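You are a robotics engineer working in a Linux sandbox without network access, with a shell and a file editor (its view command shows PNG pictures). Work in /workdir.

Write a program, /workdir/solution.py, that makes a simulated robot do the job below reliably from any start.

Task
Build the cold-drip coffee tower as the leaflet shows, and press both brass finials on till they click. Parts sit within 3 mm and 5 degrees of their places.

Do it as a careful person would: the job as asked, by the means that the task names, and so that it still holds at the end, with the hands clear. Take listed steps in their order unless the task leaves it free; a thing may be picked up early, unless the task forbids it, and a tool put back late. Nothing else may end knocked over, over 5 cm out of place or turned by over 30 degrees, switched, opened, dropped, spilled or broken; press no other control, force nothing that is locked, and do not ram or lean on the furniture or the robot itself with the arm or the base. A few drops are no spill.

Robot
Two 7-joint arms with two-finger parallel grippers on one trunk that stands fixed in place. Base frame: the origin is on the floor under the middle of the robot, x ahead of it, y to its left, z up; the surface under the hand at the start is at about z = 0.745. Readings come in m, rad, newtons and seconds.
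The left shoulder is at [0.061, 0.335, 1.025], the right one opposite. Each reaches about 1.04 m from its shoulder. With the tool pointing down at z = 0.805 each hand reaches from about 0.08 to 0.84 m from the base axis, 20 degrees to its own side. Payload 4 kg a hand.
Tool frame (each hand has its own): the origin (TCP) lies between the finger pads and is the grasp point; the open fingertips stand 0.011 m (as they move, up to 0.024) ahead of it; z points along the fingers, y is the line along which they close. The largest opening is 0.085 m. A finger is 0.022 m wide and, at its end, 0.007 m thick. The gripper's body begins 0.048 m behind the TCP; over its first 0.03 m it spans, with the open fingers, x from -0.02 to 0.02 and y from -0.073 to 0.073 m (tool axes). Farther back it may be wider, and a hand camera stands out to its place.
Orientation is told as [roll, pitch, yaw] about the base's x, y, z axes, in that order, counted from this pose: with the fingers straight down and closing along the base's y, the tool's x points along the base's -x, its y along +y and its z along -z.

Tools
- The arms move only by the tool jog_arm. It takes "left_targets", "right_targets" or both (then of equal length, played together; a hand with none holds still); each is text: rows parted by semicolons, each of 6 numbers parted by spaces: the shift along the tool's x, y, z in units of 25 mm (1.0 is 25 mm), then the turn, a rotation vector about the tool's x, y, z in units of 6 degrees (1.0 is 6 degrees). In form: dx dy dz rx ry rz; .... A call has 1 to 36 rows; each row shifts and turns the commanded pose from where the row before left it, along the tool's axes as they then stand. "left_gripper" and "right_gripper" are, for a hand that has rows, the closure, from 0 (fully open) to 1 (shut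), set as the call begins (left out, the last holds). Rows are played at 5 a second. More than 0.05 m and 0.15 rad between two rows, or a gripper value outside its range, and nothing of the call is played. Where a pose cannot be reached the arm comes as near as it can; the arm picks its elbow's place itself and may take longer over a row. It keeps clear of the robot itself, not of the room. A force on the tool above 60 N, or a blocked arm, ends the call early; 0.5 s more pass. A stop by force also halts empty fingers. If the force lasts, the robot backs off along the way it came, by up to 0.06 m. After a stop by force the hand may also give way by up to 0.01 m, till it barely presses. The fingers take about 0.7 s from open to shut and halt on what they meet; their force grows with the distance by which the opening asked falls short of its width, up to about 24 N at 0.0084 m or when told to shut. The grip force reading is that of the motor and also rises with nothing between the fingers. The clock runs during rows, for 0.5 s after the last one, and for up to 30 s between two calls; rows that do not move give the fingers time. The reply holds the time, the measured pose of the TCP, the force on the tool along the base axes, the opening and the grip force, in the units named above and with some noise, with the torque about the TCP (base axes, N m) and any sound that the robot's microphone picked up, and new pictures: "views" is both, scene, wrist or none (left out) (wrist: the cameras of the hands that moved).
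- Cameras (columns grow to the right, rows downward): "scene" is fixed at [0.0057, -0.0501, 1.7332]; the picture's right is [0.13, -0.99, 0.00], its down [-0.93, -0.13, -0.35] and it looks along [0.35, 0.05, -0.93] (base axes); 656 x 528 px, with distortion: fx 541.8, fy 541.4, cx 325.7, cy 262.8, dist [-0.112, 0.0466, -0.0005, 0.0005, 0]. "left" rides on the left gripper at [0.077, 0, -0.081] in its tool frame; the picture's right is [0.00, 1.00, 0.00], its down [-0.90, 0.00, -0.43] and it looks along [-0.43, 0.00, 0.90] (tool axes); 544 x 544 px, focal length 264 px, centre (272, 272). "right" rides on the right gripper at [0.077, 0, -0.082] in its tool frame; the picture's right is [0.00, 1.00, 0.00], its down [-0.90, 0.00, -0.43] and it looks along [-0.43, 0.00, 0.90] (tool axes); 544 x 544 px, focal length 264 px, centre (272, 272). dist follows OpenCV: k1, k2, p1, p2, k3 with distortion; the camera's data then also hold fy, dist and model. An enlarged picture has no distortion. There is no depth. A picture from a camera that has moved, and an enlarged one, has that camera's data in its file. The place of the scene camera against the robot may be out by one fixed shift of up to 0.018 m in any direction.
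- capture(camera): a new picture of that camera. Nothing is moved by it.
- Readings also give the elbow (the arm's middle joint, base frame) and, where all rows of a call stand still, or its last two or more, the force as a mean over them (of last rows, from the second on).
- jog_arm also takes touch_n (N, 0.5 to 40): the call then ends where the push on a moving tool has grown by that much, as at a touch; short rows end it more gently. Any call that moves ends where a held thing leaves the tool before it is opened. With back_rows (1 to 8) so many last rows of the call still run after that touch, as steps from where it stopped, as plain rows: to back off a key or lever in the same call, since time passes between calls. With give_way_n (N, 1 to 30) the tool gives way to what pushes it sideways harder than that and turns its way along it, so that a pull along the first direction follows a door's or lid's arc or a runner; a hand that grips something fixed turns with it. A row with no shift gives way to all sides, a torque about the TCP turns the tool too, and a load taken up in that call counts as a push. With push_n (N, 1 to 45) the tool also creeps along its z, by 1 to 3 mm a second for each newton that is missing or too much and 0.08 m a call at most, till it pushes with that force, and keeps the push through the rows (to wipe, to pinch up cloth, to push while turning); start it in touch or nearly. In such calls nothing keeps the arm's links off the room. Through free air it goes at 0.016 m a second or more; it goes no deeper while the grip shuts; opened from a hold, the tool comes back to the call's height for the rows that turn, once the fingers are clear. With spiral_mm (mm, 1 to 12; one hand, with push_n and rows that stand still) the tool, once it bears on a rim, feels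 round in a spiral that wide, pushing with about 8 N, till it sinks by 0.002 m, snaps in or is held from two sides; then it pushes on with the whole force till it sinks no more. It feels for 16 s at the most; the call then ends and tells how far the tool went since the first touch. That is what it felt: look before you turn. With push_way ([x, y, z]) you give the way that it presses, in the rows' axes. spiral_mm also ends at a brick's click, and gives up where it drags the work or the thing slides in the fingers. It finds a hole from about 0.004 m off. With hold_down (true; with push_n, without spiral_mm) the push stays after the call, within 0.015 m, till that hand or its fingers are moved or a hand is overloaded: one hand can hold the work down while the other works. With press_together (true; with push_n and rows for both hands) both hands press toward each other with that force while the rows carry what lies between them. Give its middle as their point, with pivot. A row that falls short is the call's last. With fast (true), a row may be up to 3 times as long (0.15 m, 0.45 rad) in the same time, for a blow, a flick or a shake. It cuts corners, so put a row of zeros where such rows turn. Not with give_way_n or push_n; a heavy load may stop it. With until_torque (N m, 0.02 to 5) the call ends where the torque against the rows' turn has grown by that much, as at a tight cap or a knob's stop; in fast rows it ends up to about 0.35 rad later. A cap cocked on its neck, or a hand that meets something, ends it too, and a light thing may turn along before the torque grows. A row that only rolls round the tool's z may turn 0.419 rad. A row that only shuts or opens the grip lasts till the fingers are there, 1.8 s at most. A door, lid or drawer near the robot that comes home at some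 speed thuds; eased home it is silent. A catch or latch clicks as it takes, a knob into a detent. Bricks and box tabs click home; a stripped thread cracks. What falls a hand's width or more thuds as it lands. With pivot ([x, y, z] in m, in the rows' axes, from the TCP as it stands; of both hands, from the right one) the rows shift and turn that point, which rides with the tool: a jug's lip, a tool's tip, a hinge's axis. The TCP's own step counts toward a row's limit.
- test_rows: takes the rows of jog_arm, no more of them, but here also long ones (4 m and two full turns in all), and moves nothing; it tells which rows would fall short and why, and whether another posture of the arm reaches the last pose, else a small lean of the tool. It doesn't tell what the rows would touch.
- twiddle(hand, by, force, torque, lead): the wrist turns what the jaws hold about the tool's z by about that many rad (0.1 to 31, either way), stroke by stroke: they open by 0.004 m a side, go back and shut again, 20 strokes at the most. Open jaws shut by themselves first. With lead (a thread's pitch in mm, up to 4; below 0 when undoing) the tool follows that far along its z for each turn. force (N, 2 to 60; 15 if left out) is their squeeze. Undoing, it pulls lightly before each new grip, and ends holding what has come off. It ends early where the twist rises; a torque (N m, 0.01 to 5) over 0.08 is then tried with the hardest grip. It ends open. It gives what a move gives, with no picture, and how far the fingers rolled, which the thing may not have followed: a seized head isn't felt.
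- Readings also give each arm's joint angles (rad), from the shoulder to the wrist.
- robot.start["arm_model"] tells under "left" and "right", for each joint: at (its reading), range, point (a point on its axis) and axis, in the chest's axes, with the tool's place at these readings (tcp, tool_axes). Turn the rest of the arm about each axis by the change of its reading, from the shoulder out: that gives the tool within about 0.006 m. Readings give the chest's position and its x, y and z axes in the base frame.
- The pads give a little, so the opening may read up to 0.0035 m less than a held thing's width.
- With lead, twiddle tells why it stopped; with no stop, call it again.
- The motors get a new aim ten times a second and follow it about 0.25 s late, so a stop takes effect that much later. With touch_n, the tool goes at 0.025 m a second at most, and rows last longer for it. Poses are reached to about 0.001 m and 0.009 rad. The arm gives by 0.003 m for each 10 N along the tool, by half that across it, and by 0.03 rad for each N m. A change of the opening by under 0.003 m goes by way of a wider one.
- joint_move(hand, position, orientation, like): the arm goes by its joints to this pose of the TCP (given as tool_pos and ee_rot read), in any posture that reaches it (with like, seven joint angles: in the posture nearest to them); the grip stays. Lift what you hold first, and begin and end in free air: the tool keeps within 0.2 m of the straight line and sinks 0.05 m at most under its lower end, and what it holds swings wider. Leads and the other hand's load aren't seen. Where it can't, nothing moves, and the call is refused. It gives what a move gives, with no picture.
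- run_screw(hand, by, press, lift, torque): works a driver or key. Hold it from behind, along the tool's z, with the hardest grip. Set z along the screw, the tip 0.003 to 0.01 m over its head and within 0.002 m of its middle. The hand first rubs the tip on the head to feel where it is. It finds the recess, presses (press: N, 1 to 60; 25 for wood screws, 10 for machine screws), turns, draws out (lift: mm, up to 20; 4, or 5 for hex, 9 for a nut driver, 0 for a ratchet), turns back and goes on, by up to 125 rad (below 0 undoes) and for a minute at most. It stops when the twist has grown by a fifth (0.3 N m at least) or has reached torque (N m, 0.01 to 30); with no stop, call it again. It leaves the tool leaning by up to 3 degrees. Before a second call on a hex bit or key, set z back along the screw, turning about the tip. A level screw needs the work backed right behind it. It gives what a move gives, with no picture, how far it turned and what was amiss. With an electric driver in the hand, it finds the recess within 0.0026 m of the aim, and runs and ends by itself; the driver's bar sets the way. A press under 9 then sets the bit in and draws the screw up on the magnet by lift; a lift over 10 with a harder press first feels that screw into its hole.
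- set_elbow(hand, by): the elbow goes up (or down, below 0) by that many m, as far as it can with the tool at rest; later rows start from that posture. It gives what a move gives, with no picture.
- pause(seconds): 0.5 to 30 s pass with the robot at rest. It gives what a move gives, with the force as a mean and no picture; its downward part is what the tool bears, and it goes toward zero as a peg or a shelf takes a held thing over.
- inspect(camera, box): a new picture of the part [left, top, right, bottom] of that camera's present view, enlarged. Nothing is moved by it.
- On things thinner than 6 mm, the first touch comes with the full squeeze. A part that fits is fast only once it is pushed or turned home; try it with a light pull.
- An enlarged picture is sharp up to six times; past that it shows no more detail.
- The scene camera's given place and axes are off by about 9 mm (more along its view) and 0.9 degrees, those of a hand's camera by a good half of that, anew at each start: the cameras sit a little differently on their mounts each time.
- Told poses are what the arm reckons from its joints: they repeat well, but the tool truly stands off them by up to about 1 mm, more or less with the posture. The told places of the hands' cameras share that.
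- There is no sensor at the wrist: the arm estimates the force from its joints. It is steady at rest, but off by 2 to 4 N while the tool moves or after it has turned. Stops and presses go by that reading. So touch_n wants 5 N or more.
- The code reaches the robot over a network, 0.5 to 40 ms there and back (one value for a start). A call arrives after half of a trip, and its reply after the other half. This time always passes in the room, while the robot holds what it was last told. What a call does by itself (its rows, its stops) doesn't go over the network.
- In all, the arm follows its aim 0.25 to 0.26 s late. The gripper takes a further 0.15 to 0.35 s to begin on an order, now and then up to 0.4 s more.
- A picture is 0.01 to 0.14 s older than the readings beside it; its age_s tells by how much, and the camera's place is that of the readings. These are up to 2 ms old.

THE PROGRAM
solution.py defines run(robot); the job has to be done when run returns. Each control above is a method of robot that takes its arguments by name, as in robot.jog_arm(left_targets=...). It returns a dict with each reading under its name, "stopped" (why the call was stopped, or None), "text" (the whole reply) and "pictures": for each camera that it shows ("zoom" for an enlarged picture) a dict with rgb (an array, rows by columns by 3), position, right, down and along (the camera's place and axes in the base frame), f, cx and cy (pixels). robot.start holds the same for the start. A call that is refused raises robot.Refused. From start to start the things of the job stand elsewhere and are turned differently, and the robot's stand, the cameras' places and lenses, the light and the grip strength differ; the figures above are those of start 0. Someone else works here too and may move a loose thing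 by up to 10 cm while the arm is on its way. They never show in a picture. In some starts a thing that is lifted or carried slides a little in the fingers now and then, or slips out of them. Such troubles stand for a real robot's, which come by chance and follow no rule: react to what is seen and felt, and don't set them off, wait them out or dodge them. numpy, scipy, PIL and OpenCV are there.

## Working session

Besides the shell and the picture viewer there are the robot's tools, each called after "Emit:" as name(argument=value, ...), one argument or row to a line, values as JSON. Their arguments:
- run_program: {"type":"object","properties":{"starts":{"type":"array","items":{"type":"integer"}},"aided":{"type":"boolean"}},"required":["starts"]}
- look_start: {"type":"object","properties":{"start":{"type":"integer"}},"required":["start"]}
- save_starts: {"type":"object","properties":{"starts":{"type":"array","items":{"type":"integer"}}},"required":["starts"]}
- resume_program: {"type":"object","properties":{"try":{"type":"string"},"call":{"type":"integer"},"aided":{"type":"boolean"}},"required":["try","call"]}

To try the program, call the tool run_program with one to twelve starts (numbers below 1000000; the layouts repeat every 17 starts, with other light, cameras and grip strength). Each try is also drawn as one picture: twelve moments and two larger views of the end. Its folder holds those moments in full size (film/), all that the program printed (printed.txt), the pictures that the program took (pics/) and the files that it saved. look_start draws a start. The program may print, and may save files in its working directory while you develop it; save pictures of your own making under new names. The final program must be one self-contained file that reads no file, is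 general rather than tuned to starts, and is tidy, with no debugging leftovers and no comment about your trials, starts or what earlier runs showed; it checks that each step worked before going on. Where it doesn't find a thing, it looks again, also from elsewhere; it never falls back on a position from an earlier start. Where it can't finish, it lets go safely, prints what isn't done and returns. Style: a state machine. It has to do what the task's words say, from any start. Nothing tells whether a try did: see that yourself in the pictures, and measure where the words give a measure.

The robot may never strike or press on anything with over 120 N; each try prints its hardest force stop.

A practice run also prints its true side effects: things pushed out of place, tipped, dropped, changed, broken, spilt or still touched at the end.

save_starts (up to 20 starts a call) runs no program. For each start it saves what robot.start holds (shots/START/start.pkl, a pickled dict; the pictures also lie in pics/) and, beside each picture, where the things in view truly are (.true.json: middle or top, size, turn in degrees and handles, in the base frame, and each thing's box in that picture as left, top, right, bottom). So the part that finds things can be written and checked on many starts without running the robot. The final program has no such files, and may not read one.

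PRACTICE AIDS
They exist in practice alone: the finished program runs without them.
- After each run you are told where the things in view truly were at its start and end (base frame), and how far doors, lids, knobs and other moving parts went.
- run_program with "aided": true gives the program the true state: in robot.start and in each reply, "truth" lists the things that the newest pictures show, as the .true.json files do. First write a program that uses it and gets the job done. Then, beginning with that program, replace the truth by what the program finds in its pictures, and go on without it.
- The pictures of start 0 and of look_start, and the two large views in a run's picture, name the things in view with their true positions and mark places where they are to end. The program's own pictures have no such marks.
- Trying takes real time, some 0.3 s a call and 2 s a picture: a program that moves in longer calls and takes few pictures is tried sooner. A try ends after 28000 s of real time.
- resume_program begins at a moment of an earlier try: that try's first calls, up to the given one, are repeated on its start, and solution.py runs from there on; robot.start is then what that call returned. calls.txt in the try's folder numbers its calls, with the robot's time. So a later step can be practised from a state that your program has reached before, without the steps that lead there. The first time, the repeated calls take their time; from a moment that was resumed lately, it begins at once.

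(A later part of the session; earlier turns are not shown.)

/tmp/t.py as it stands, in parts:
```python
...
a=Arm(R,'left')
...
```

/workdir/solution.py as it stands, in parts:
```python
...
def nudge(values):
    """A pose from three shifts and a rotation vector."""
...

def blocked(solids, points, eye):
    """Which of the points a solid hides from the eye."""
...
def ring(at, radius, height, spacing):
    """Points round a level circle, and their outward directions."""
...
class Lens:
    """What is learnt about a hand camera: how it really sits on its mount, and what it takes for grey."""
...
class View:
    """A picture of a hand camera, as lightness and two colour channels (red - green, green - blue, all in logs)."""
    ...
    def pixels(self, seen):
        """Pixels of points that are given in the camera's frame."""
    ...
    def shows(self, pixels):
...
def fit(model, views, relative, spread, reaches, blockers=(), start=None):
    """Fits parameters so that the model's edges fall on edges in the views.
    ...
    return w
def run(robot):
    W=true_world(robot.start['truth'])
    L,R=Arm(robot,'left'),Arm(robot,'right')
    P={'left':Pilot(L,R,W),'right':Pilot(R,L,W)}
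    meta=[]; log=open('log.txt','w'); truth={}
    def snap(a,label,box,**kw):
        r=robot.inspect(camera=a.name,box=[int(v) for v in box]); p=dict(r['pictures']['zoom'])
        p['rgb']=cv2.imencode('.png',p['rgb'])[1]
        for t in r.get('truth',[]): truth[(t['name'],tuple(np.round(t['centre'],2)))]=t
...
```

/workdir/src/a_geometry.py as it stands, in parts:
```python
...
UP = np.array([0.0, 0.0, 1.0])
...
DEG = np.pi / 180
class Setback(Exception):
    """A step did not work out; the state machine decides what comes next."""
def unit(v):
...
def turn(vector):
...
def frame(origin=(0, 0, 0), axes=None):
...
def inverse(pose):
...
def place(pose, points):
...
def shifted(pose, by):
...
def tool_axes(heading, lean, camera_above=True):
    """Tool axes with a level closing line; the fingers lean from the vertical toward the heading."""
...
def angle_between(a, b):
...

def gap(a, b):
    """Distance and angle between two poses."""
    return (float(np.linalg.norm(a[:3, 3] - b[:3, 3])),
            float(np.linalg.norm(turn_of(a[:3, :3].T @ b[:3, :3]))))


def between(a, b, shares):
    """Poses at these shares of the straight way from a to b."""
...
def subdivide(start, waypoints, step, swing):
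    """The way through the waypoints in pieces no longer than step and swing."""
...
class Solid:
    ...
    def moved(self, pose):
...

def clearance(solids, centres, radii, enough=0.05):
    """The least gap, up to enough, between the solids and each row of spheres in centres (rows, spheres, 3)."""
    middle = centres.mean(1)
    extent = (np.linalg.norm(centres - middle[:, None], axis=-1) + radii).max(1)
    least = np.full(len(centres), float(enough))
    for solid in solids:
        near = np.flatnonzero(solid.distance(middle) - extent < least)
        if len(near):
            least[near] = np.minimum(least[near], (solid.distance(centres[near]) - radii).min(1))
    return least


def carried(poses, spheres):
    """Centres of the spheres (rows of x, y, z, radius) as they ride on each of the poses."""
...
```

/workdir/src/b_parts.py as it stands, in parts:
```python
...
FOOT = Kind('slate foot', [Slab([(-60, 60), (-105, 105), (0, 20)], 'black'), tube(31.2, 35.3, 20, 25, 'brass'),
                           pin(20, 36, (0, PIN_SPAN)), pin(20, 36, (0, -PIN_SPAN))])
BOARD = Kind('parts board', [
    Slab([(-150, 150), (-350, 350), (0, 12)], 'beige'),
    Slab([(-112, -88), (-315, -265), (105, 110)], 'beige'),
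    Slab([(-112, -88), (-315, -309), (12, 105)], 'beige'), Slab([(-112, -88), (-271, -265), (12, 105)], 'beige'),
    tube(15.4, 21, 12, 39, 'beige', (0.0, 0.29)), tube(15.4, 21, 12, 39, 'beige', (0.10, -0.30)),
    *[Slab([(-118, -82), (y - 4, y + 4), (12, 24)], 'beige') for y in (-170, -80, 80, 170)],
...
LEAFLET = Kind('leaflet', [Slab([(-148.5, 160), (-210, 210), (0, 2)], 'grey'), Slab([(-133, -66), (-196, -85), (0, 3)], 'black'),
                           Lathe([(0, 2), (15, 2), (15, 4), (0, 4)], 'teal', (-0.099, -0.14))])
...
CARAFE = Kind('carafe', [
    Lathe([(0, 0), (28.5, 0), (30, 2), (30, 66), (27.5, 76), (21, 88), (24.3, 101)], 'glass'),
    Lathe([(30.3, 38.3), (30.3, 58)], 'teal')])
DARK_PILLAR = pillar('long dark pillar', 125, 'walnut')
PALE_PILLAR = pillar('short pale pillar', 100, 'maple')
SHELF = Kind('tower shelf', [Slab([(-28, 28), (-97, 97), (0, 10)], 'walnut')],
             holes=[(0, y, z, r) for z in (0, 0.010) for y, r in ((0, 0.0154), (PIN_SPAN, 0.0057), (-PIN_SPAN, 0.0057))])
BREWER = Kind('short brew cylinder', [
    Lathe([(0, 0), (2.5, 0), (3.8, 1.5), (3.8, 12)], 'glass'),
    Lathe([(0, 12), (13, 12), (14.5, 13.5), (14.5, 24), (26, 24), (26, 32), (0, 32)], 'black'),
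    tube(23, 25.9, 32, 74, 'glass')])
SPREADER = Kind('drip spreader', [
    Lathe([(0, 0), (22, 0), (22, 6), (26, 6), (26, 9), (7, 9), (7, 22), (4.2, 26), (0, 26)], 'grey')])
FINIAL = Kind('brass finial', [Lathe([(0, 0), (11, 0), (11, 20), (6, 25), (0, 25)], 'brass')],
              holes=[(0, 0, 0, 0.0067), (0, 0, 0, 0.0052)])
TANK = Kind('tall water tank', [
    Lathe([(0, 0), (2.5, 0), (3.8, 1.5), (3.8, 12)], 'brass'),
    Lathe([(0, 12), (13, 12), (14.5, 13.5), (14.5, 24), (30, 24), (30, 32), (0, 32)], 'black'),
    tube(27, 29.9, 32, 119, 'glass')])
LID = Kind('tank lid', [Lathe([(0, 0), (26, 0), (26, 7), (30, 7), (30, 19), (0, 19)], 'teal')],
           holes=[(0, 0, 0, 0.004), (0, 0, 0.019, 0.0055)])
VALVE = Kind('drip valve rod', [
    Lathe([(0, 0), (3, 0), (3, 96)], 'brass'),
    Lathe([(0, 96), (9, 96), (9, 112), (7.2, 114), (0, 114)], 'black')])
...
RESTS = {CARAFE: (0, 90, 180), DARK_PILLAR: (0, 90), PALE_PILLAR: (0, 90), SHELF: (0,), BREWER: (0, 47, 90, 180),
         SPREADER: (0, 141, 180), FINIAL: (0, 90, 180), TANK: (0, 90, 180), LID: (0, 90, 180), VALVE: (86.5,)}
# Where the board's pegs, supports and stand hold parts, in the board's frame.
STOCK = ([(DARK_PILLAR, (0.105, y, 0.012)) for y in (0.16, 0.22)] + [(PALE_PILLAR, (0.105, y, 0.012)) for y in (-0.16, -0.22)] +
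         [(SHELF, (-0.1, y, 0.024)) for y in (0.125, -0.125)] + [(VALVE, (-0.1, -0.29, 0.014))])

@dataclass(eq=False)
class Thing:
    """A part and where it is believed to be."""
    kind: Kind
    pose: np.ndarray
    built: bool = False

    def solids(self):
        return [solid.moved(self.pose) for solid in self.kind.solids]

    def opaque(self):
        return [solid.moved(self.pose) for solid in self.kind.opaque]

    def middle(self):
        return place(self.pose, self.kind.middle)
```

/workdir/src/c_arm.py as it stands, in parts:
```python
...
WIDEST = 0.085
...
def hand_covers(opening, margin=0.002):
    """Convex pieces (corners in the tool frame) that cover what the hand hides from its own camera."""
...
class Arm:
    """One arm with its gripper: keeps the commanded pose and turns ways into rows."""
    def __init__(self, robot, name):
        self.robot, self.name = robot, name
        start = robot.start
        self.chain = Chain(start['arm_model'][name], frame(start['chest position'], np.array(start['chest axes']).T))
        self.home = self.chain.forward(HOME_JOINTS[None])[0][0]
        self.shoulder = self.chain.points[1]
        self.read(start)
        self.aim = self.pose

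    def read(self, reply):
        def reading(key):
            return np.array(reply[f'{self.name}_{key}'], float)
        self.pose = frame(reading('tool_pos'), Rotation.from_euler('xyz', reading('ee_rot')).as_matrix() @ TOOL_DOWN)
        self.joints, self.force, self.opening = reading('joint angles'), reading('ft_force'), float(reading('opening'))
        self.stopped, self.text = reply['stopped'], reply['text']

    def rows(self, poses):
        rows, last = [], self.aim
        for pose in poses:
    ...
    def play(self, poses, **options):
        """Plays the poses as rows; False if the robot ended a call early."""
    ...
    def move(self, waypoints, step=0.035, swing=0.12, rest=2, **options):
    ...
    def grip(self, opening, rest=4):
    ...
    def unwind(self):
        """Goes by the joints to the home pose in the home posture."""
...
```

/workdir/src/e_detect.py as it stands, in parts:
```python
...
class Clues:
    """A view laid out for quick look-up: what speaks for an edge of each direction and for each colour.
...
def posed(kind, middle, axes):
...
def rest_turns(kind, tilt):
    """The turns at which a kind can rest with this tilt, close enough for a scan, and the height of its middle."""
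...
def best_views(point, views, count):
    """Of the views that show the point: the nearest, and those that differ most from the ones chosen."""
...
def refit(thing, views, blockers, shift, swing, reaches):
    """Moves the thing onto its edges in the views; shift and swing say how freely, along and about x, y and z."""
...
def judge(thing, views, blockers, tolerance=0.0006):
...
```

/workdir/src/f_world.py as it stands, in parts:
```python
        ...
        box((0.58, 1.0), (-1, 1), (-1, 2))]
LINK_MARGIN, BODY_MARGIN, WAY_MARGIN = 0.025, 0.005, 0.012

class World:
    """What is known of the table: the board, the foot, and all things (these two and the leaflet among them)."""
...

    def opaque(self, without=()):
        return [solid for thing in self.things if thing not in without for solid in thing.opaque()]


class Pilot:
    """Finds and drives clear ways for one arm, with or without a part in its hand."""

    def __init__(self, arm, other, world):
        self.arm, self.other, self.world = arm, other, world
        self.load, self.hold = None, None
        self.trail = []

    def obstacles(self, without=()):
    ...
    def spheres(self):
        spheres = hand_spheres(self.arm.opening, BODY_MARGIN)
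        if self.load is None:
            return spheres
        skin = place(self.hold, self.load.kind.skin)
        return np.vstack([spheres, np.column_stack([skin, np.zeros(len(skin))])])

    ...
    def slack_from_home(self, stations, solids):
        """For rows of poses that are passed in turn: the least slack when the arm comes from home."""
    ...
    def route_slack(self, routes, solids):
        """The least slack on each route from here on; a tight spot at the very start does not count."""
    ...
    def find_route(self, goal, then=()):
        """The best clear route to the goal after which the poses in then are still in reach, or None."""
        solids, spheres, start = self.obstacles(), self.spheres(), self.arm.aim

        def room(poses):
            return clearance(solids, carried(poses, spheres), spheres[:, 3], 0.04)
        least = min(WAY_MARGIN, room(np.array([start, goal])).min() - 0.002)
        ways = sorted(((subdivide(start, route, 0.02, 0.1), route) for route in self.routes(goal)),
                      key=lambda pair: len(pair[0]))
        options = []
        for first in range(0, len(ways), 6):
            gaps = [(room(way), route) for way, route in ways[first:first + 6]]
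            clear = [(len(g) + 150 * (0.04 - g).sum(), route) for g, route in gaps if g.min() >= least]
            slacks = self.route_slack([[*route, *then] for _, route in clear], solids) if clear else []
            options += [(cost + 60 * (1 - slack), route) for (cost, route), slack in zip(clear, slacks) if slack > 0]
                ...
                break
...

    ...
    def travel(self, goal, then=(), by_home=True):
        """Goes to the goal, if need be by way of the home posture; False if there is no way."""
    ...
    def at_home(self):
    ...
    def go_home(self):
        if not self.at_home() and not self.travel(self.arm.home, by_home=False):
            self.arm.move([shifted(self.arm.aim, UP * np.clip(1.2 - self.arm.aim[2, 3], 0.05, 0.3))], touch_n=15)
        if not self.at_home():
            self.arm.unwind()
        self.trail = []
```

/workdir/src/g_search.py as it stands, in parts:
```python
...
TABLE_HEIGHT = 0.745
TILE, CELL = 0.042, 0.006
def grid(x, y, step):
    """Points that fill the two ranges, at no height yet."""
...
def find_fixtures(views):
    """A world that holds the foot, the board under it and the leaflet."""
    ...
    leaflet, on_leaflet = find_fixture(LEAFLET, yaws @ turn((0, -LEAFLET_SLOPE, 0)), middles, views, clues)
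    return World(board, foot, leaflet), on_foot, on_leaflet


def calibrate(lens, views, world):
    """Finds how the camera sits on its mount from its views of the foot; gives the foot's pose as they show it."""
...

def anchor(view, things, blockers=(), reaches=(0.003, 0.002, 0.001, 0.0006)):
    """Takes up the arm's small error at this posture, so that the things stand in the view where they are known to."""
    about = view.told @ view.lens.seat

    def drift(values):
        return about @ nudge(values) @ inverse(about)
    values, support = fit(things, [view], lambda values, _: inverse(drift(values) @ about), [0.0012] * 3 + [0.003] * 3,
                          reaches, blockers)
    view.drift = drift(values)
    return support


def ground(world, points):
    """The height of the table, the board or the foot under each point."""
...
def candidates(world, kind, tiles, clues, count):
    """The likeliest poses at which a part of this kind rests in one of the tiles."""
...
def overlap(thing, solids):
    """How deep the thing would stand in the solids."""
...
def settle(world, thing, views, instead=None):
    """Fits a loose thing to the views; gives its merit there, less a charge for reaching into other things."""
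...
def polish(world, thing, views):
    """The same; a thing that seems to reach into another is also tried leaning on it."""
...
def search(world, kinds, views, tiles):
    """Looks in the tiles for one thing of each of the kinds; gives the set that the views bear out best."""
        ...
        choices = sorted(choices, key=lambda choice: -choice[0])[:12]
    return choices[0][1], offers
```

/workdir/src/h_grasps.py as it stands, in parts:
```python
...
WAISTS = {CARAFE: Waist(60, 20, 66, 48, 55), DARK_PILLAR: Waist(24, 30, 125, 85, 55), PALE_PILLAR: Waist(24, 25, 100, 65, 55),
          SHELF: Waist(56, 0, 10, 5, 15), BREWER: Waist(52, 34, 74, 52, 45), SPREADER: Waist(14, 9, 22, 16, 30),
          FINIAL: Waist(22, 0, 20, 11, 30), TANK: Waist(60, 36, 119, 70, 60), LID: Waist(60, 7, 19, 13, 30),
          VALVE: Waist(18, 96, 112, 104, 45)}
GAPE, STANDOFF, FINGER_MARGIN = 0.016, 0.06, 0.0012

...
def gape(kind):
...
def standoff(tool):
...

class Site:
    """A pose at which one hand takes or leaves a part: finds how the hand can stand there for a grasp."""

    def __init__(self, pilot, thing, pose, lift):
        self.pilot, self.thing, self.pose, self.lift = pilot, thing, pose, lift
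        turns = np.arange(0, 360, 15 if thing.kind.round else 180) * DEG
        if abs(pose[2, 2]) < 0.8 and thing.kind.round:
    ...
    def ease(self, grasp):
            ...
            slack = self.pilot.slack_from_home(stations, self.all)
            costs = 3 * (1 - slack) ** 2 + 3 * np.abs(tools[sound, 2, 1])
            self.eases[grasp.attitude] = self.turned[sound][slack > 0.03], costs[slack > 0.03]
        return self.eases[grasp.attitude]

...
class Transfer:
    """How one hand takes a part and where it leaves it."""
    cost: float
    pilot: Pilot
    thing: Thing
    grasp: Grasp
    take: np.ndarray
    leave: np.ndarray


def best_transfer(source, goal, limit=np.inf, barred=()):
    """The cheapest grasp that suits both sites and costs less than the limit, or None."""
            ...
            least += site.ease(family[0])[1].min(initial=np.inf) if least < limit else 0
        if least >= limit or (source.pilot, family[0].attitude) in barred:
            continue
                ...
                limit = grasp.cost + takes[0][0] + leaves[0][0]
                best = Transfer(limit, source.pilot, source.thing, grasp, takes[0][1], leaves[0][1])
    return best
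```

```bash
cd /workdir && python - <<'E'
s=open('src/c_arm.py').read()
s=s.replace("""        self.shoulder = self.chain.points[1]
        self.read(start)""","""        self.shoulder = self.chain.points[1]
        self.side, self.clicks = np.sign(self.shoulder[1]), 0
        self.read(start)""")
s=s.replace("""        self.stopped, self.text = reply['stopped'], reply['text']
""","""        self.stopped, self.text = reply['stopped'], reply['text']
        self.clicks += any('heard' in line and ('snap' in line or 'click' in line) for line in self.text.split('\\n'))
""")
open('src/c_arm.py','w').write(s)

s=open('src/f_world.py').read()
s=s.replace("LINK_MARGIN, BODY_MARGIN, WAY_MARGIN = 0.025, 0.005, 0.012","LINK_MARGIN, BODY_MARGIN, LOAD_MARGIN, WAY_MARGIN = 0.025, 0.005, 0.008, 0.012")
s=s.replace("""    def opaque(self, without=()):
        return [solid for thing in self.things if thing not in without for solid in thing.opaque()]
""","""    def opaque(self, without=()):
        return [solid for thing in self.things if thing not in without for solid in thing.opaque()]

    def parts(self, built):
        return [thing for thing in self.things[3:] if thing.built == built]

    def ceiling(self):
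        \"\"\"The height that no loose part reaches, wherever it may be.\"\"\"
        return self.board.pose[2, 3] + 0.165
""")
s=s.replace("""    def __init__(self, arm, other, world):
        self.arm, self.other, self.world = arm, other, world
""","""    def __init__(self, arm, other):
        self.arm, self.other, self.world = arm, other, None
""")
s=s.replace("np.column_stack([skin, np.zeros(len(skin))])","np.column_stack([skin, np.full(len(skin), LOAD_MARGIN)])")
s=s.replace("""        least = min(WAY_MARGIN, room(np.array([start, goal])).min() - 0.002)
""","""
        def skimming(poses):
            \"\"\"An empty hand keeps over the loose parts where it can, as one of them may have been moved.\"\"\"
            lowest = (carried(poses, spheres)[..., 2] - spheres[:, 3]).min(1)
            under = np.maximum(self.world.ceiling() - lowest[1:], 0) * (self.load is None)
            return under @ np.linalg.norm(np.diff(poses[:, :2, 3], axis=0), axis=1)
        least = min(WAY_MARGIN, room(np.array([start, goal])).min() - 0.002)
""")
s=s.replace("""            gaps = [(room(way), route) for way, route in ways[first:first + 6]]
            clear = [(len(g) + 150 * (0.04 - g).sum(), route) for g, route in gaps if g.min() >= least]
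""","""            gaps = [(room(way), way, route) for way, route in ways[first:first + 6]]
            clear = [(len(way) + 150 * (0.04 - g).sum() + 5000 * skimming(way), route) for g, way, route in gaps if g.min() >= least]
""")
s=s.replace("""        if not self.at_home() and not self.travel(self.arm.home, by_home=False):
            self.arm.move([shifted(self.arm.aim, UP * np.clip(1.2 - self.arm.aim[2, 3], 0.05, 0.3))], touch_n=15)
        if not self.at_home():
            self.arm.unwind()
        self.trail = []
""","""        if not self.at_home() and not self.travel(self.arm.home, by_home=False):
            self.escape()
        if not self.at_home():
            self.arm.unwind()
        self.trail = []

    def escape(self):
        \"\"\"Gets into free air where no route leads home: by the clearest short way up, feeling ahead.\"\"\"
        solids, spheres, start = self.obstacles(), self.spheres(), self.arm.aim
        rise = UP * np.clip(1.22 - start[2, 3], 0.05, 0.45)
        routes = [[aside, shifted(aside, rise + share * (self.arm.home[:3, 3] - start[:3, 3]) * (1, 1, 0))]
                  for back, share in itertools.product((0, 0.05, 0.12), (0, 0.4, 0.8)) for aside in [shifted(start, -back * start[:3, 2])]]
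        rooms = [clearance(solids, carried(subdivide(start, route, 0.01, 0.1), spheres), spheres[:, 3], 0.03) for route in routes]
        worth = [room[3:].min() + room.mean() + 0.02 * min(slack, 0.3) for room, slack in zip(rooms, self.route_slack(routes, solids))]
        self.arm.move(routes[np.argmax(worth)], step=0.01, touch_n=12)
""")
open('src/f_world.py','w').write(s)

s=open('src/h_grasps.py').read()
s=s.replace("""            costs = 3 * (1 - slack) ** 2 + 3 * np.abs(tools[sound, 2, 1])
""","""            across = -self.pilot.arm.side * (tools[sound, 1, 3] - 0.12 * tools[sound, 1, 2])
            costs = 3 * (1 - slack) ** 2 + 3 * np.abs(tools[sound, 2, 1]) + 15 * np.maximum(across - 0.08, 0)
""")
s=s.replace("""class Site:
    \"\"\"A pose at which one hand takes or leaves a part: finds how the hand can stand there for a grasp.\"\"\"

    def __init__(self, pilot, thing, pose, lift):
        self.pilot, self.thing, self.pose, self.lift = pilot, thing, pose, lift
""","""@dataclass(eq=False)
class Berth:
    \"\"\"A pose of a part, and how far it has to rise from there to come free.\"\"\"
    pose: np.ndarray
    depth: float


class Site:
    \"\"\"A berth at which one hand takes or leaves a part: finds how the hand can stand there for a grasp.\"\"\"

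    def __init__(self, pilot, thing, berth):
        self.pilot, self.thing, self.berth = pilot, thing, berth
        pose, self.lift = berth.pose, berth.depth + HOVER
""")
s=s.replace("GAPE, STANDOFF, FINGER_MARGIN = 0.016, 0.06, 0.0012","GAPE, STANDOFF, HOVER, FINGER_MARGIN = 0.016, 0.06, 0.025, 0.0012")
s=s.replace("""    \"\"\"How one hand takes a part and where it leaves it.\"\"\"
    cost: float
    pilot: Pilot
    thing: Thing
    grasp: Grasp
""","""    \"\"\"How one hand takes a part and where it leaves it, with the tool's poses at both berths.\"\"\"
    cost: float
    hand: Pilot
    thing: Thing
    grasp: Grasp
    source: Berth
    goal: Berth
""")
s=s.replace("Transfer(limit, source.pilot, source.thing, grasp, takes[0][1], leaves[0][1])","Transfer(limit, source.pilot, source.thing, grasp, source.berth, goal.berth, takes[0][1], leaves[0][1])")
s=s.replace("(source.pilot, family[0].attitude) in barred","(source.pilot, source.thing, family[0].attitude) in barred")
s+='''

def cheapest_transfer(pairs, limit=np.inf, barred=()):
    best = None
    for source, goal in pairs:
        best = best_transfer(source, goal, best.cost if best else limit, barred) or best
    return best


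def free_spots(world, thing, side, count):
    """Level places on one side of the table with much room round them, where the thing can be put down."""
    points = place(world.board.pose, grid((-0.1, 0.22), sorted((side * 0.2, side * 0.54)), 0.02))
    points[:, 2] = ground(world, points)
    rim = ring((0, 0), thing.kind.extent + 0.015, 0, 0.02)[0]
    points = points[np.all([ground(world, points + offset) == points[:, 2] for offset in rim], 0)]
    others = [solid for solid in world.solids([thing]) if solid.distance(world.board.pose[:3, 3]) > 0]
    room = clearance(others, points[:, None] + UP * np.array([[0.03], [0.1]]), np.zeros(2), 0.2)
    worth, spots = room - 0.2 * np.linalg.norm(points[:, :2] - (0.45, side * 0.42), axis=1), []
    for index in np.argsort(-worth):
        if len(spots) < count and room[index] > thing.kind.extent + 0.015 and all(np.linalg.norm(points[index] - spot) > 0.1 for spot in spots):
            spots.append(points[index])
    return spots


def detour(hands, thing, source, goal, barred):
    """A transfer that puts the thing down in such a way that it can be taken to its goal from there, or None."""
    world, kind = hands[0].world, thing.kind
    sources = [Site(hand, thing, source) for hand in hands]
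    for hand in sorted(hands, key=lambda hand: np.linalg.norm(hand.arm.home[:3, 3] - thing.middle())):
        final, best, limit = Site(hand, thing, goal), None, np.inf
        for spot, tilt in itertools.product(free_spots(world, thing, hand.arm.side, 2), STEADY_RESTS[kind]):
            turns, height = rest_turns(kind, tilt)
            for axes in turns[::max(1, len(turns) // 8)]:
                berth = Berth(posed(kind, spot + UP * height, axes), 0.005)
                site = Site(hand, thing, berth)
                onward = best_transfer(site, final, limit - 2)
                first = onward and cheapest_transfer([(start, site if start.pilot is hand else Site(start.pilot, thing, berth))
                                                      for start in sources], limit - onward.cost, barred)
                if first:
                    best, limit = first, first.cost + onward.cost
        if best:
            return best
    return None
'''
open('src/h_grasps.py','w').write(s)

s=open('src/b_parts.py').read()
s=s.replace("""# Where the board's pegs""","""STEADY_RESTS = {CARAFE: (0, 90), DARK_PILLAR: (0, 90), PALE_PILLAR: (0, 90), SHELF: (0,), BREWER: (90, 180),
                SPREADER: (0,), FINIAL: (0, 90), TANK: (90, 180), LID: (0, 90), VALVE: (86.5,)}
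# Where the board's pegs""")
s=s.replace("""@dataclass(eq=False)
class Thing:""","""@dataclass(eq=False)
class Step:
    \"\"\"A step of the leaflet: the part, its place across and over the foot, and how deep it goes in there (mm).\"\"\"
    kind: Kind
    across: float
    height: float
    depth: float


STEPS = [Step(CARAFE, 0, 20, 5), Step(DARK_PILLAR, 75, 20, 16), Step(DARK_PILLAR, -75, 20, 16), Step(SHELF, 0, 145, 26),
         Step(BREWER, 0, 131, 24), Step(SPREADER, 0, 199, 6), Step(PALE_PILLAR, 75, 155, 16), Step(PALE_PILLAR, -75, 155, 16),
         Step(SHELF, 0, 255, 26), Step(FINIAL, 75, 265, 16), Step(FINIAL, -75, 265, 16), Step(TANK, 0, 241, 24),
         Step(LID, 0, 353, 7), Step(VALVE, 0, 276, 96)]


@dataclass(eq=False)
class Thing:""")
open('src/b_parts.py','w').write(s)

s=open('src/a_geometry.py').read()
s=s.replace("""def gap(a, b):""","""def swung(axes, axis):
    \"\"\"The axes, turned by the least that lays their z along the given direction.\"\"\"
    about = np.cross(axes[:, 2], axis)
    about = unit(about) if np.linalg.norm(about) > 1e-9 else axes[:, 1]
    return turn(about * angle_between(axes[:, 2], axis)) @ axes


def gap(a, b):""")
s=s.replace("""def clearance(solids""","""def cube(centre, half):
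    return centre + half * np.array(list(itertools.product((-1, 1), repeat=3)))


def clearance(solids""")
open('src/a_geometry.py','w').write(s)

s=open('src/g_search.py').read()
s=s.replace("    return choices[0][1], offers\n","    return choices[0][1]\n")
s=s.replace("""    return World(board, foot, leaflet), on_foot, on_leaflet
""","""    if min(on_foot.merit, on_leaflet.merit) < 0:
        raise Setback('the foot and the leaflet are not both in sight')
    return World(board, foot, leaflet)
""")
s+='''

def aligned(kind, pose, like):
    """The same pose of a part, told by those of its equivalent axes that are nearest to like."""
    axes = pose[:3, :3]
    if kind.round:
        return frame(pose[:3, 3], swung(like[:3, :3], axes[:, 2]))
    halves = [np.diag(signs) for signs in ((1, 1, 1), (-1, -1, 1), (1, -1, -1), (-1, 1, -1))]
    return posed(kind, place(pose, kind.middle), max((axes @ half for half in halves), key=lambda a: np.trace(a.T @ like[:3, :3])))


def offset(kind, pose, other):
    """How far a part's middle lies from where it would be at the other pose, and by what angle it is turned."""
    pose = aligned(kind, pose, other)
    return place(pose, kind.middle) - place(other, kind.middle), gap(pose, other)[1]


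def stock_level(world, thing):
    """The height at which the board's pegs, supports or stand hold the thing, or None if they do not hold it."""
    for kind, at in STOCK:
        home = place(world.board.pose, at)
        if kind is thing.kind and np.linalg.norm(thing.pose[:3, 3] - home) < 0.008 and thing.pose[2, 2] > 0.99:
            return home[2]
    return None


def rest(world, thing):
    """Sets a thing that is close to a resting pose exactly into it; False if it leans on something."""
    kind, axis, level = thing.kind, thing.pose[:3, 2], stock_level(world, thing)
    tilt = angle_between(axis, UP)
    nearest = min(RESTS[kind], key=lambda rest: abs(rest * DEG - tilt)) * DEG if level is None else 0.0
    if level is None and abs(nearest - tilt) > max(3 * DEG, 0.0035 / kind.extent):
        return False
    upright = np.sin(nearest) * unit(axis * (1, 1, 0)) + np.cos(nearest) * UP
    thing.pose = posed(kind, thing.middle(), swung(thing.pose[:3, :3], upright))
    skin = place(thing.pose, kind.skin)
    lift = (ground(world, skin) - skin[:, 2]).max() if level is None else level - thing.pose[2, 3]
    if abs(lift) < 0.005 or level is not None:
        thing.pose = shifted(thing.pose, UP * lift)
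    return True


def pinpoint(world, thing, views):
    """Fits a thing as far as its rest leaves it free; gives the verdict on it."""
    blockers, steady = world.opaque([thing]), rest(world, thing)
    refit(thing, views, blockers, (0.004, 0.004, 0.0002 if steady else 0.002), (0.001, 0.001, 0.1) if steady else 0.05,
          (0.003, 0.002, 0.001, 0.0006))
    return judge(thing, views, blockers, 0.0008)


def identify(world, thing, views):
    """Tries every way in which the thing may rest at its place, and keeps the best; gives its merit."""
    rivals = []
    if stock_level(world, thing) is None:
        clues = {view: Clues(view, 0.003, [other for other in world.things if other is not thing]) for view in views}
        tiles = grid((-TILE / 2, TILE / 2), (-TILE / 2, TILE / 2), TILE) + thing.middle()
        rivals = [(settle(world, rival, views, thing) - 0.01, rival) for rival in candidates(world, thing.kind, tiles, clues, 6)]
        rivals = [(merit, rival) for merit, rival in rivals if merit > 0]
    best = max([(settle(world, thing, views), thing)] + rivals, key=lambda pair: pair[0])[1]
    thing.pose = aligned(thing.kind, best.pose, thing.pose)
    return polish(world, thing, views) if stock_level(world, thing) is None else pinpoint(world, thing, views).merit


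def stays(world, thing, views):
    """Whether a loose thing is still where it was; one that the views hardly show is taken to be."""
    before = thing.pose
    verdict = pinpoint(world, thing, best_views(thing.middle(), views, 4))
    if verdict.exposure < 0.45 or verdict.merit < 0:
        thing.pose = before
    return verdict.exposure < 0.45 or verdict.merit > -0.06


def misfit(world, thing, views):
    """How far a built part is from its place, as a share of what is allowed, and the pose at which it shows."""
    views, blockers, tries = best_views(thing.middle(), views, 4), world.opaque([thing]), []
    for raised in (0, 0.005, 0.012):
        trial = Thing(thing.kind, shifted(thing.pose, UP * raised))
        refit(trial, views, blockers, (0.002, 0.002, 0.002), 0.04, (0.002, 0.0012, 0.0008, 0.0005))
        tries.append((judge(trial, views, blockers).merit + (0 if raised else 0.04), trial))
    merit, trial = max(tries, key=lambda pair: pair[0])
    shift, angle = offset(thing.kind, trial.pose, thing.pose)
    share = max(np.linalg.norm(shift[:2]) / 0.003, shift[2] / 0.003, angle / max(4 * DEG, 0.002 / thing.kind.extent))
    return (share if merit > -0.05 else np.inf), trial.pose
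'''
open('src/g_search.py','w').write(s)
E
cat > src/i_hand.py <<'E'


# ---------------------------------------------------------------- a hand and its camera

SIGHT = unit([-0.17, 0, 0.985])


class Hand(Pilot):
    """An arm that also looks: at the table, at the tower and at the part that it holds."""

    def __init__(self, arm, other):
        super().__init__(arm, other)
        self.lens = Lens()
        self.whole = View(arm.robot.start['pictures'][arm.name], self.lens, arm.pose, ())
        self.mount = inverse(arm.pose) @ self.whole.told

    def shoot(self, points=None):
        """A view of the part of the picture that holds the points, or of all of it."""
        size = min(self.whole.free.shape)
        corners = np.array([[0, 0], [size, size]])
        if points is not None:
            corners = self.whole.pixels(place(inverse(self.arm.pose @ self.mount @ self.lens.seat), points)).clip(0, size)
        half = int(np.clip(np.ptp(corners, axis=0).max() / 2, size / 12, size / 2))
        column, row = ((corners.min(0) + corners.max(0)) / 2).clip(half, size - half).astype(int).tolist()
        reply = self.arm.robot.inspect(camera=self.arm.name, box=[column - half, row - half, column + half, row + half])
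        return View(reply['pictures']['zoom'], self.lens, self.arm.pose, hand_covers(self.arm.opening, 0.003))

    def viewpoint(self, target, heading, lean, distance):
        axes = tool_axes(heading * DEG, lean * DEG)
        return frame(target - axes @ (self.mount[:3, 3] + distance * SIGHT), axes)

    def face(self, target, heading, lean, distance, subject=None):
        """Goes to where the camera sees the target from about this side (degrees); False if there is no such place.

        The hand stays over all loose parts, and prefers places from which nothing hides the subject.
        """
        wishes = sorted((abs(aside) / 60 + abs(slant - lean) / 15 + farther / 0.06, heading + aside, slant, distance + farther)
                        for aside, slant, farther in itertools.product(range(-165, 181, 15), range(0, 81, 10), (0, 0.04, 0.09, 0.15)))
        costs = np.array([wish[0] for wish in wishes[:250]])
        poses = np.array([self.viewpoint(target, *wish[1:]) for wish in wishes[:250]])
        spheres, solids = self.spheres(), self.obstacles()
        centres = carried(poses, spheres)
        clear = ((centres[..., 2] - spheres[:, 3]).min(1) > self.world.ceiling() + 0.01) & (clearance(solids, centres, spheres[:, 3]) > 0.02)
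        slack = self.slack_from_home(poses[clear][:, None], solids)
        order = np.argsort(costs[clear] + 2 * (1 - slack) + 99 * (slack < 0.1))[:min(30, (slack >= 0.1).sum())]
        poses, costs = poses[clear][order], (costs[clear] + 2 * (1 - slack))[order]
        if subject is not None:
            blockers, skin = self.world.opaque([subject]), place(subject.pose, subject.kind.skin[::3]) + UP * 0.001
            costs += [5 * blocked(blockers, skin, place(pose, self.mount[:3, 3])).mean() for pose in poses]
        return any(self.travel(pose) for pose in poses[np.argsort(costs)[:4]])

    def holds(self, kind):
        return -0.005 < self.arm.opening - WAISTS[kind].width / 1000 < 0.003

    def gauge(self, berth, bearers, leeway):
        """Measures how the load sits in the fingers and how the arm stands to the bearers of the berth.

        Gives the tool's pose at which the load would lie in the berth. The load may have slid down,
        and by about the leeway to the side.
        """
        load, world, tool = self.load, self.world, self.arm.pose
        skin = load.kind.skin
        view = self.shoot(np.vstack([cube(point, 0.012) for pose in (tool @ self.hold, berth.pose) for point in place(pose, skin[::5])] +
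                                    [cube(berth.pose[:3, 3], 0.035)]))
        closing = unit(tool[:3, 1] * (1, 1, 0))
        level = frame(tool[:3, 3], np.column_stack([np.cross(closing, UP), closing, UP]))
        blockers, tries = world.opaque([load]), []
        for drop in (0, 0.006, 0.013):
            def pose(values):
                return level @ nudge(values) @ inverse(level) @ tool @ self.hold
            values, support = fit(load.kind, [view], lambda values, _: inverse(view.pose) @ pose(values),
                                  (leeway, 0.001, 0.008, 0.008, 0.03, 0.01), (0.6 * leeway + 0.001, 0.0015, 0.001, 0.0005, 0.0003),
                                  blockers, (0, 0, -drop, 0, 0, 0))
            tries.append((support - 2 * drop, pose(values)))
        support, load.pose = max(tries, key=lambda pair: pair[0])
        self.hold = inverse(tool) @ load.pose
        fixed = [world.foot, world.board] + world.parts(built=True)
        anchor(view, fixed, load.opaque())
        if bearers:
            anchor(view, bearers, world.opaque(bearers), (0.0012, 0.0008, 0.0005, 0.0003), (0.0006, 0.0006, 0.0004, 1e-4, 1e-4, 1e-4))
        return inverse(view.drift) @ aligned(load.kind, berth.pose, view.drift @ load.pose) @ inverse(self.hold)
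E
python - <<'E'
s=open('/workdir/src/g_search.py').read()
s=s.replace("""def anchor(view, things, blockers=(), reaches=(0.003, 0.002, 0.001, 0.0006)):
    \"\"\"Takes up the arm's small error at this posture, so that the things stand in the view where they are known to.\"\"\"
    about = view.told @ view.lens.seat

    def drift(values):
        return about @ nudge(values) @ inverse(about)
    values, support = fit(things, [view], lambda values, _: inverse(drift(values) @ about), [0.0012] * 3 + [0.003] * 3,
                          reaches, blockers)
    view.drift = drift(values)
    return support
""","""def anchor(view, things, blockers=(), reaches=(0.003, 0.002, 0.001, 0.0006), spread=(0.0012,) * 3 + (0.003,) * 3):
    \"\"\"Takes up the arm's small error at this posture, so that the things stand in the view where they are known to.\"\"\"
    camera = view.pose
    about = frame(camera[:3, 3])

    def drift(values):
        return about @ nudge(values) @ inverse(about)
    values, support = fit(things, [view], lambda values, _: inverse(drift(values) @ camera), spread, reaches, blockers)
    view.drift = drift(values) @ view.drift
    return support
""")
open('/workdir/src/g_search.py','w').write(s)
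E
cat > src/j_job.py <<'E'


# ---------------------------------------------------------------- the job

# Views of the table, round by round, for the left arm (the right one's mirror them):
# the target's place from the board's middle, then heading, lean and distance.
TABLE_VIEWS = [
    [(0.02, 0.42, 0, 0, 0.46), (0.05, 0.36, 0, 40, 0.46), (0.02, 0.22, 0, 10, 0.46), (0.05, 0.10, -30, 30, 0.46)],
    [(0.25, 0.45, 0, 20, 0.42), (0.22, 0.15, -60, 30, 0.42), (-0.08, 0.48, 45, 10, 0.36), (-0.08, 0.16, -90, 10, 0.36)],
    [(0.12, 0.52, -45, 0, 0.34), (0.14, 0.28, -90, 20, 0.34), (-0.1, 0.32, -60, 0, 0.34), (0.0, 0.06, -120, 20, 0.38)]]
FOOT_VIEWS = [(-30, 40, 0.33), (-105, 30, 0.31), (-120, 0, 0.29), (30, 10, 0.29)]
# Where a part that does not go in is tried next: across and along the fingers' closing line.
FEELERS = [(0, 0), (0, 0), (0.0018, 0), (-0.0018, 0), (0, 0.0018), (0, -0.0018), (0.0035, 0), (-0.0035, 0)]
MOST_SETBACKS, MOST_ATTEMPTS = 14, 9


class Job:
    """The state machine. Each state is a method that gives the next state; a Setback leads to recover."""

    def __init__(self, robot):
        self.robot = robot
        left, right = Arm(robot, 'left'), Arm(robot, 'right')
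        self.hands = [Hand(left, right), Hand(right, left)]
        self.world = self.transfer = self.step = self.bearers = self.seated = None
        self.done, self.barred, self.attempts = {}, set(), dict.fromkeys(STEPS, 0)
        self.unclicked, self.setbacks, self.verified = set(), 0, False

    def run(self):
        state = self.wake
        while state:
            try:
                state = state()
            except (Setback, self.robot.Refused) as trouble:
                print(f'Setback: {trouble}')
                self.setbacks += 1
                state = self.recover if self.setbacks <= MOST_SETBACKS else self.finish

    # ---- helpers

    def berth(self, step):
        return Berth(self.world.foot.pose @ frame((0, step.across / 1000, step.height / 1000)), step.depth / 1000)

    def source(self, thing):
        """The berth from which a loose thing is taken; in the stand and in the tower it has a way to rise."""
        depths = [step.depth / 1000 for step in STEPS if step.kind is thing.kind and
                  (np.linalg.norm(thing.pose[:3, 3] - self.berth(step).pose[:3, 3]) < step.depth / 1000 + 0.01 or
                   (step.kind is VALVE and thing.pose[2, 2] > 0.9))]
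        return Berth(thing.pose, max(depths, default=0.015))

    def fixtures(self):
        return [self.world.foot, self.world.board] + self.world.parts(built=True)

    def call_up(self, hand):
        """Clears the way for one hand by sending the other home."""
        for other in self.hands:
            if other is not hand:
                other.go_home()

    def tour(self, hand, stops, radius):
        """Views from each stop (target, heading, lean, distance) that the hand can get to."""
        self.call_up(hand)
        return [hand.shoot(cube(target, 0.001) if radius is None else ring(target[:2], radius, target[2], 0.05)[0])
                for target, heading, lean, distance in stops if hand.face(target, hand.arm.side * heading, lean, distance)]

    def table_views(self, turn_number):
        views = []
        for hand in self.hands:
            stops = [(place(self.world.board.pose, (x, hand.arm.side * y, 0.015)), *wish) for x, y, *wish in TABLE_VIEWS[turn_number]]
            views += self.tour(hand, stops, 0.29)
        return views

    def tower_views(self):
        built, views = self.world.parts(built=True), []
        top = max(thing.pose[2, 3] + thing.kind.height for thing in built)
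        target = np.array([*self.world.foot.pose[:2, 3], (top + self.world.foot.pose[2, 3]) / 2])
        for hand in self.hands:
            self.call_up(hand)
            for heading, lean in ((-25, 70), (-60, 50)):
                if hand.face(target, hand.arm.side * heading, lean, 0.4):
                    views.append(hand.shoot(np.vstack([place(thing.pose, thing.kind.skin) for thing in [self.world.foot, *built]])))
                    anchor(views[-1], self.fixtures())
        return views

    def bears(self, lower, upper):
        return upper.pose[2, 3] + upper.kind.height > lower.pose[2, 3] + lower.kind.height and overlap(upper, lower.solids()) > -0.002

    def unbuild(self, step, pose=None):
        """Marks a step as not done; its part counts as loose at the pose, or else as lost."""
        thing = self.done.pop(step)
        thing.built = False
        if pose is None:
            self.world.things.remove(thing)
        else:
            thing.pose = pose

    def audit(self, views):
        """Undoes, from the top down, the steps whose parts are no longer in their places."""
        for step in reversed([step for step in STEPS if step in self.done]):
            thing = self.done[step]
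            if not any(self.bears(thing, other) for other in self.world.parts(built=True) if other is not thing):
                share, pose = misfit(self.world, thing, views)
                if share > 1:
                    print(f'The {thing.kind.name} is not in its place.')
                    self.unbuild(step, pose if share < np.inf else None)

    def missing(self):
        kinds = [step.kind for step in STEPS]
        for thing in self.world.things[3:]:
            kinds.remove(thing.kind)
        return kinds

    def take_stock(self, views):
        """Checks the loose parts against the views and looks for those that are not accounted for."""
        world = self.world
        for thing in world.parts(built=False):
            if not stays(world, thing, views):
                world.things.remove(thing)
        for kind, at in STOCK:
            thing = Thing(kind, world.board.pose @ frame(at))
            if kind in self.missing() and all(np.linalg.norm(thing.middle() - other.middle()) > 0.02 for other in world.things):
                if pinpoint(world, thing, best_views(thing.middle(), views, 5)).merit > 0.05:
                    world.things.append(thing)
        if self.missing():
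            found = search(world, self.missing(), views, place(world.board.pose, grid((-0.18, 0.46), (-0.63, 0.63), TILE)))
            world.things += found
            for thing in found:
                polish(world, thing, views)
                rest(world, thing)

    # ---- states

    def wake(self):
        """Brings both arms to the home posture, over everything on the table."""
        for hand in self.hands:
            arm = hand.arm
            arm.move([shifted(arm.aim, UP * max(0.0, 1.12 - arm.aim[2, 3]))], rest=0)
            arm.unwind()
            arm.move([shifted(arm.home, 0.04 * min(self.setbacks, 3) * np.array([(-1) ** self.setbacks, -arm.side, 1]))])
        return self.orient

    def orient(self):
        """Finds the foot, the board and the leaflet, and learns how the cameras sit on their mounts."""
        first = [hand.shoot() for hand in self.hands]
        world = find_fixtures(first)
        views, feet = [], []
        for hand in self.hands:
            hand.world = world
        for hand, view in zip(self.hands, first):
            stops = [(place(world.board.pose, (x, hand.arm.side * y, 0.015)), *wish) for x, y, *wish in TABLE_VIEWS[0]]
            own = [view] + self.tour(hand, stops, 0.29)
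            calibrate(hand.lens, own, world)
            refit(world.leaflet, first + views + own, (), (0.03, 0.03, 0.001), (0.001, 0.001, 0.2), (0.02, 0.012, 0.008, 0.005, 0.003))
            close = self.tour(hand, [(world.foot.middle(), *wish) for wish in FOOT_VIEWS], 0.15)
            foot, support = calibrate(hand.lens, own + close, world)
            if support < 0.4 or len(close) < 2:
                raise Setback(f'the {hand.arm.name} camera does not show the foot clearly')
            views += own
            feet.append(foot)
        world.foot.pose = between(*feet, [0.5])[0]
        world.board.pose = frame((*world.board.pose[:2, 3], world.foot.pose[2, 3] - 0.012), world.foot.pose[:3, :3])
        refit(world.board, views, world.foot.opaque(), (0.01, 0.01, 0.0002), (1e-4, 1e-4, 0.03), (0.008, 0.005, 0.003, 0.002, 0.001))
        self.world = world
        return functools.partial(self.survey, views)

    def survey(self, views=()):
        """Accounts for every part; while one is missing it looks again from other places."""
        for number in range(len(TABLE_VIEWS)):
            fresh = self.table_views(number) if number or not views else views
            for view in fresh:
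                anchor(view, self.fixtures(), self.world.opaque(self.fixtures()))
            views = [*views, *fresh] if number else fresh
            self.take_stock(views)
            if not self.missing():
                return self.plan
        print('Not found: ' + ', '.join(kind.name for kind in self.missing()))
        return self.plan

    def plan(self):
        """Picks the next step of the leaflet, and a part, a hand and a grasp for it."""
        self.step = next((step for step in STEPS if step not in self.done), None)
        if self.step is None:
            return self.verify
        self.attempts[self.step] += 1
        things = [thing for thing in self.world.parts(built=False) if thing.kind is self.step.kind]
        if not things or self.attempts[self.step] > MOST_ATTEMPTS:
            return self.finish
        goal = self.berth(self.step)
        things.sort(key=lambda thing: np.linalg.norm(thing.pose[:3, 3] - goal.pose[:3, 3]))
        if np.linalg.norm(things[0].pose[:3, 3] - goal.pose[:3, 3]) < 0.05:
            things = things[:1]
        self.transfer = cheapest_transfer(((Site(hand, thing, self.source(thing)), Site(hand, thing, goal))
                                           for thing in things for hand in self.hands), barred=self.barred)
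        self.bearers = [thing for thing in self.fixtures() if self.bears(thing, Thing(self.step.kind, goal.pose))]
        for thing in things:
            if self.transfer is None:
                self.transfer, self.bearers = detour(self.hands, thing, self.source(thing), goal, self.barred), []
        if self.transfer is None:
            self.barred.clear()
            raise Setback(f'no grasp reaches the {self.step.kind.name}')
        return self.overlook

    def overlook(self):
        """Looks at the part and its neighbours from above before the hand goes down among them."""
        world, transfer = self.world, self.transfer
        hand, thing, ahead = transfer.hand, transfer.thing, transfer.take[:3, 2] + 0.01 * transfer.take[:3, 0]
        self.call_up(hand)
        hand.arm.grip(WIDEST, 1)
        if not hand.face(thing.middle(), np.degrees(np.arctan2(ahead[1], ahead[0])), 20, 0.26, thing):
            return functools.partial(self.approach, [])
        wide = hand.shoot(ring(thing.middle()[:2], 0.24, thing.middle()[2], 0.05)[0])
        anchor(wide, self.fixtures(), world.opaque(self.fixtures()))
        for other in world.parts(built=False):
            if other is not thing and np.linalg.norm(other.middle() - thing.middle()) < 0.3 and not stays(world, other, [wide]):
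                if not stays(world, other, [hand.shoot(cube(other.middle(), other.kind.extent + 0.01))]):
                    raise Setback(f'the {other.kind.name} is no longer where it was')
        close = hand.shoot(cube(thing.middle(), thing.kind.extent + 0.012))
        close.drift = wide.drift
        return functools.partial(self.approach, [close]) if self.confirm([close]) else self.plan

    def confirm(self, views):
        """Finds the part in the views; True if the planned grasp still suits it."""
        transfer = self.transfer
        thing = transfer.thing
        if identify(self.world, thing, views) < -0.03:
            self.world.things.remove(thing)
            raise Setback(f'the {thing.kind.name} is no longer where it was')
        pinpoint(self.world, thing, views[-1:])
        thing.pose = aligned(thing.kind, thing.pose, transfer.source.pose)
        shift, angle = offset(thing.kind, thing.pose, transfer.source.pose)
        return np.linalg.norm(shift[:2]) < 0.005 and abs(shift[2]) < 0.002 and angle < 6 * DEG

    def approach(self, views):
        """Brings the open hand just short of the part and looks once more."""
        transfer = self.transfer
        hand, thing = transfer.hand, transfer.thing
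        hand.arm.grip(gape(thing.kind), 1)
        lifted = shifted(transfer.take, UP * (transfer.source.depth + HOVER))
        if not hand.travel(standoff(transfer.take), [transfer.take, lifted]):
            self.barred.add((hand, thing, transfer.grasp.attitude))
            return self.plan
        return self.take if self.confirm([*views, hand.shoot(cube(thing.middle(), thing.kind.extent + 0.01))]) else self.plan

    def take(self):
        """Grips the part and lifts it free."""
        transfer = self.transfer
        hand, thing, arm = transfer.hand, transfer.thing, transfer.hand.arm
        take = thing.pose @ inverse(transfer.source.pose) @ transfer.take
        arrived = arm.move([standoff(take), take], step=0.012, touch_n=12) and arm.grip(0, 5)
        if not arrived or not hand.holds(thing.kind):
            self.barred.add((hand, thing, transfer.grasp.attitude))
            arm.grip(gape(thing.kind))
            arm.move([standoff(arm.aim)], step=0.012)
            raise Setback(f'the fingers did not close on the {thing.kind.name}')
        hand.load, hand.hold = thing, inverse(arm.pose) @ thing.pose
        transfer.source, transfer.take = Berth(thing.pose, transfer.source.depth), take
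        if not arm.move([shifted(take, UP * (transfer.source.depth + HOVER))], step=0.012) or not hand.holds(thing.kind):
            raise Setback(f'the {thing.kind.name} slipped out of the fingers')
        return self.carry

    def carry(self):
        """Carries the part to a place over its berth; if there is no way, it is put back."""
        transfer = self.transfer
        hand = transfer.hand
        if not hand.travel(shifted(transfer.leave, UP * (transfer.goal.depth + HOVER)), [transfer.leave]):
            if transfer.goal is transfer.source:
                raise Setback(f'no way leads on with the {transfer.thing.kind.name}')
            return self.put_back
        return self.seat

    def put_back(self):
        transfer = self.transfer
        self.barred.add((transfer.hand, transfer.thing, transfer.grasp.attitude))
        transfer.goal, transfer.leave, self.bearers = transfer.source, transfer.take, []
        return self.carry

    def seat(self):
        """Lowers the part into its berth by sight and touch; where it catches, it is lifted and tried a little aside."""
        transfer = self.transfer
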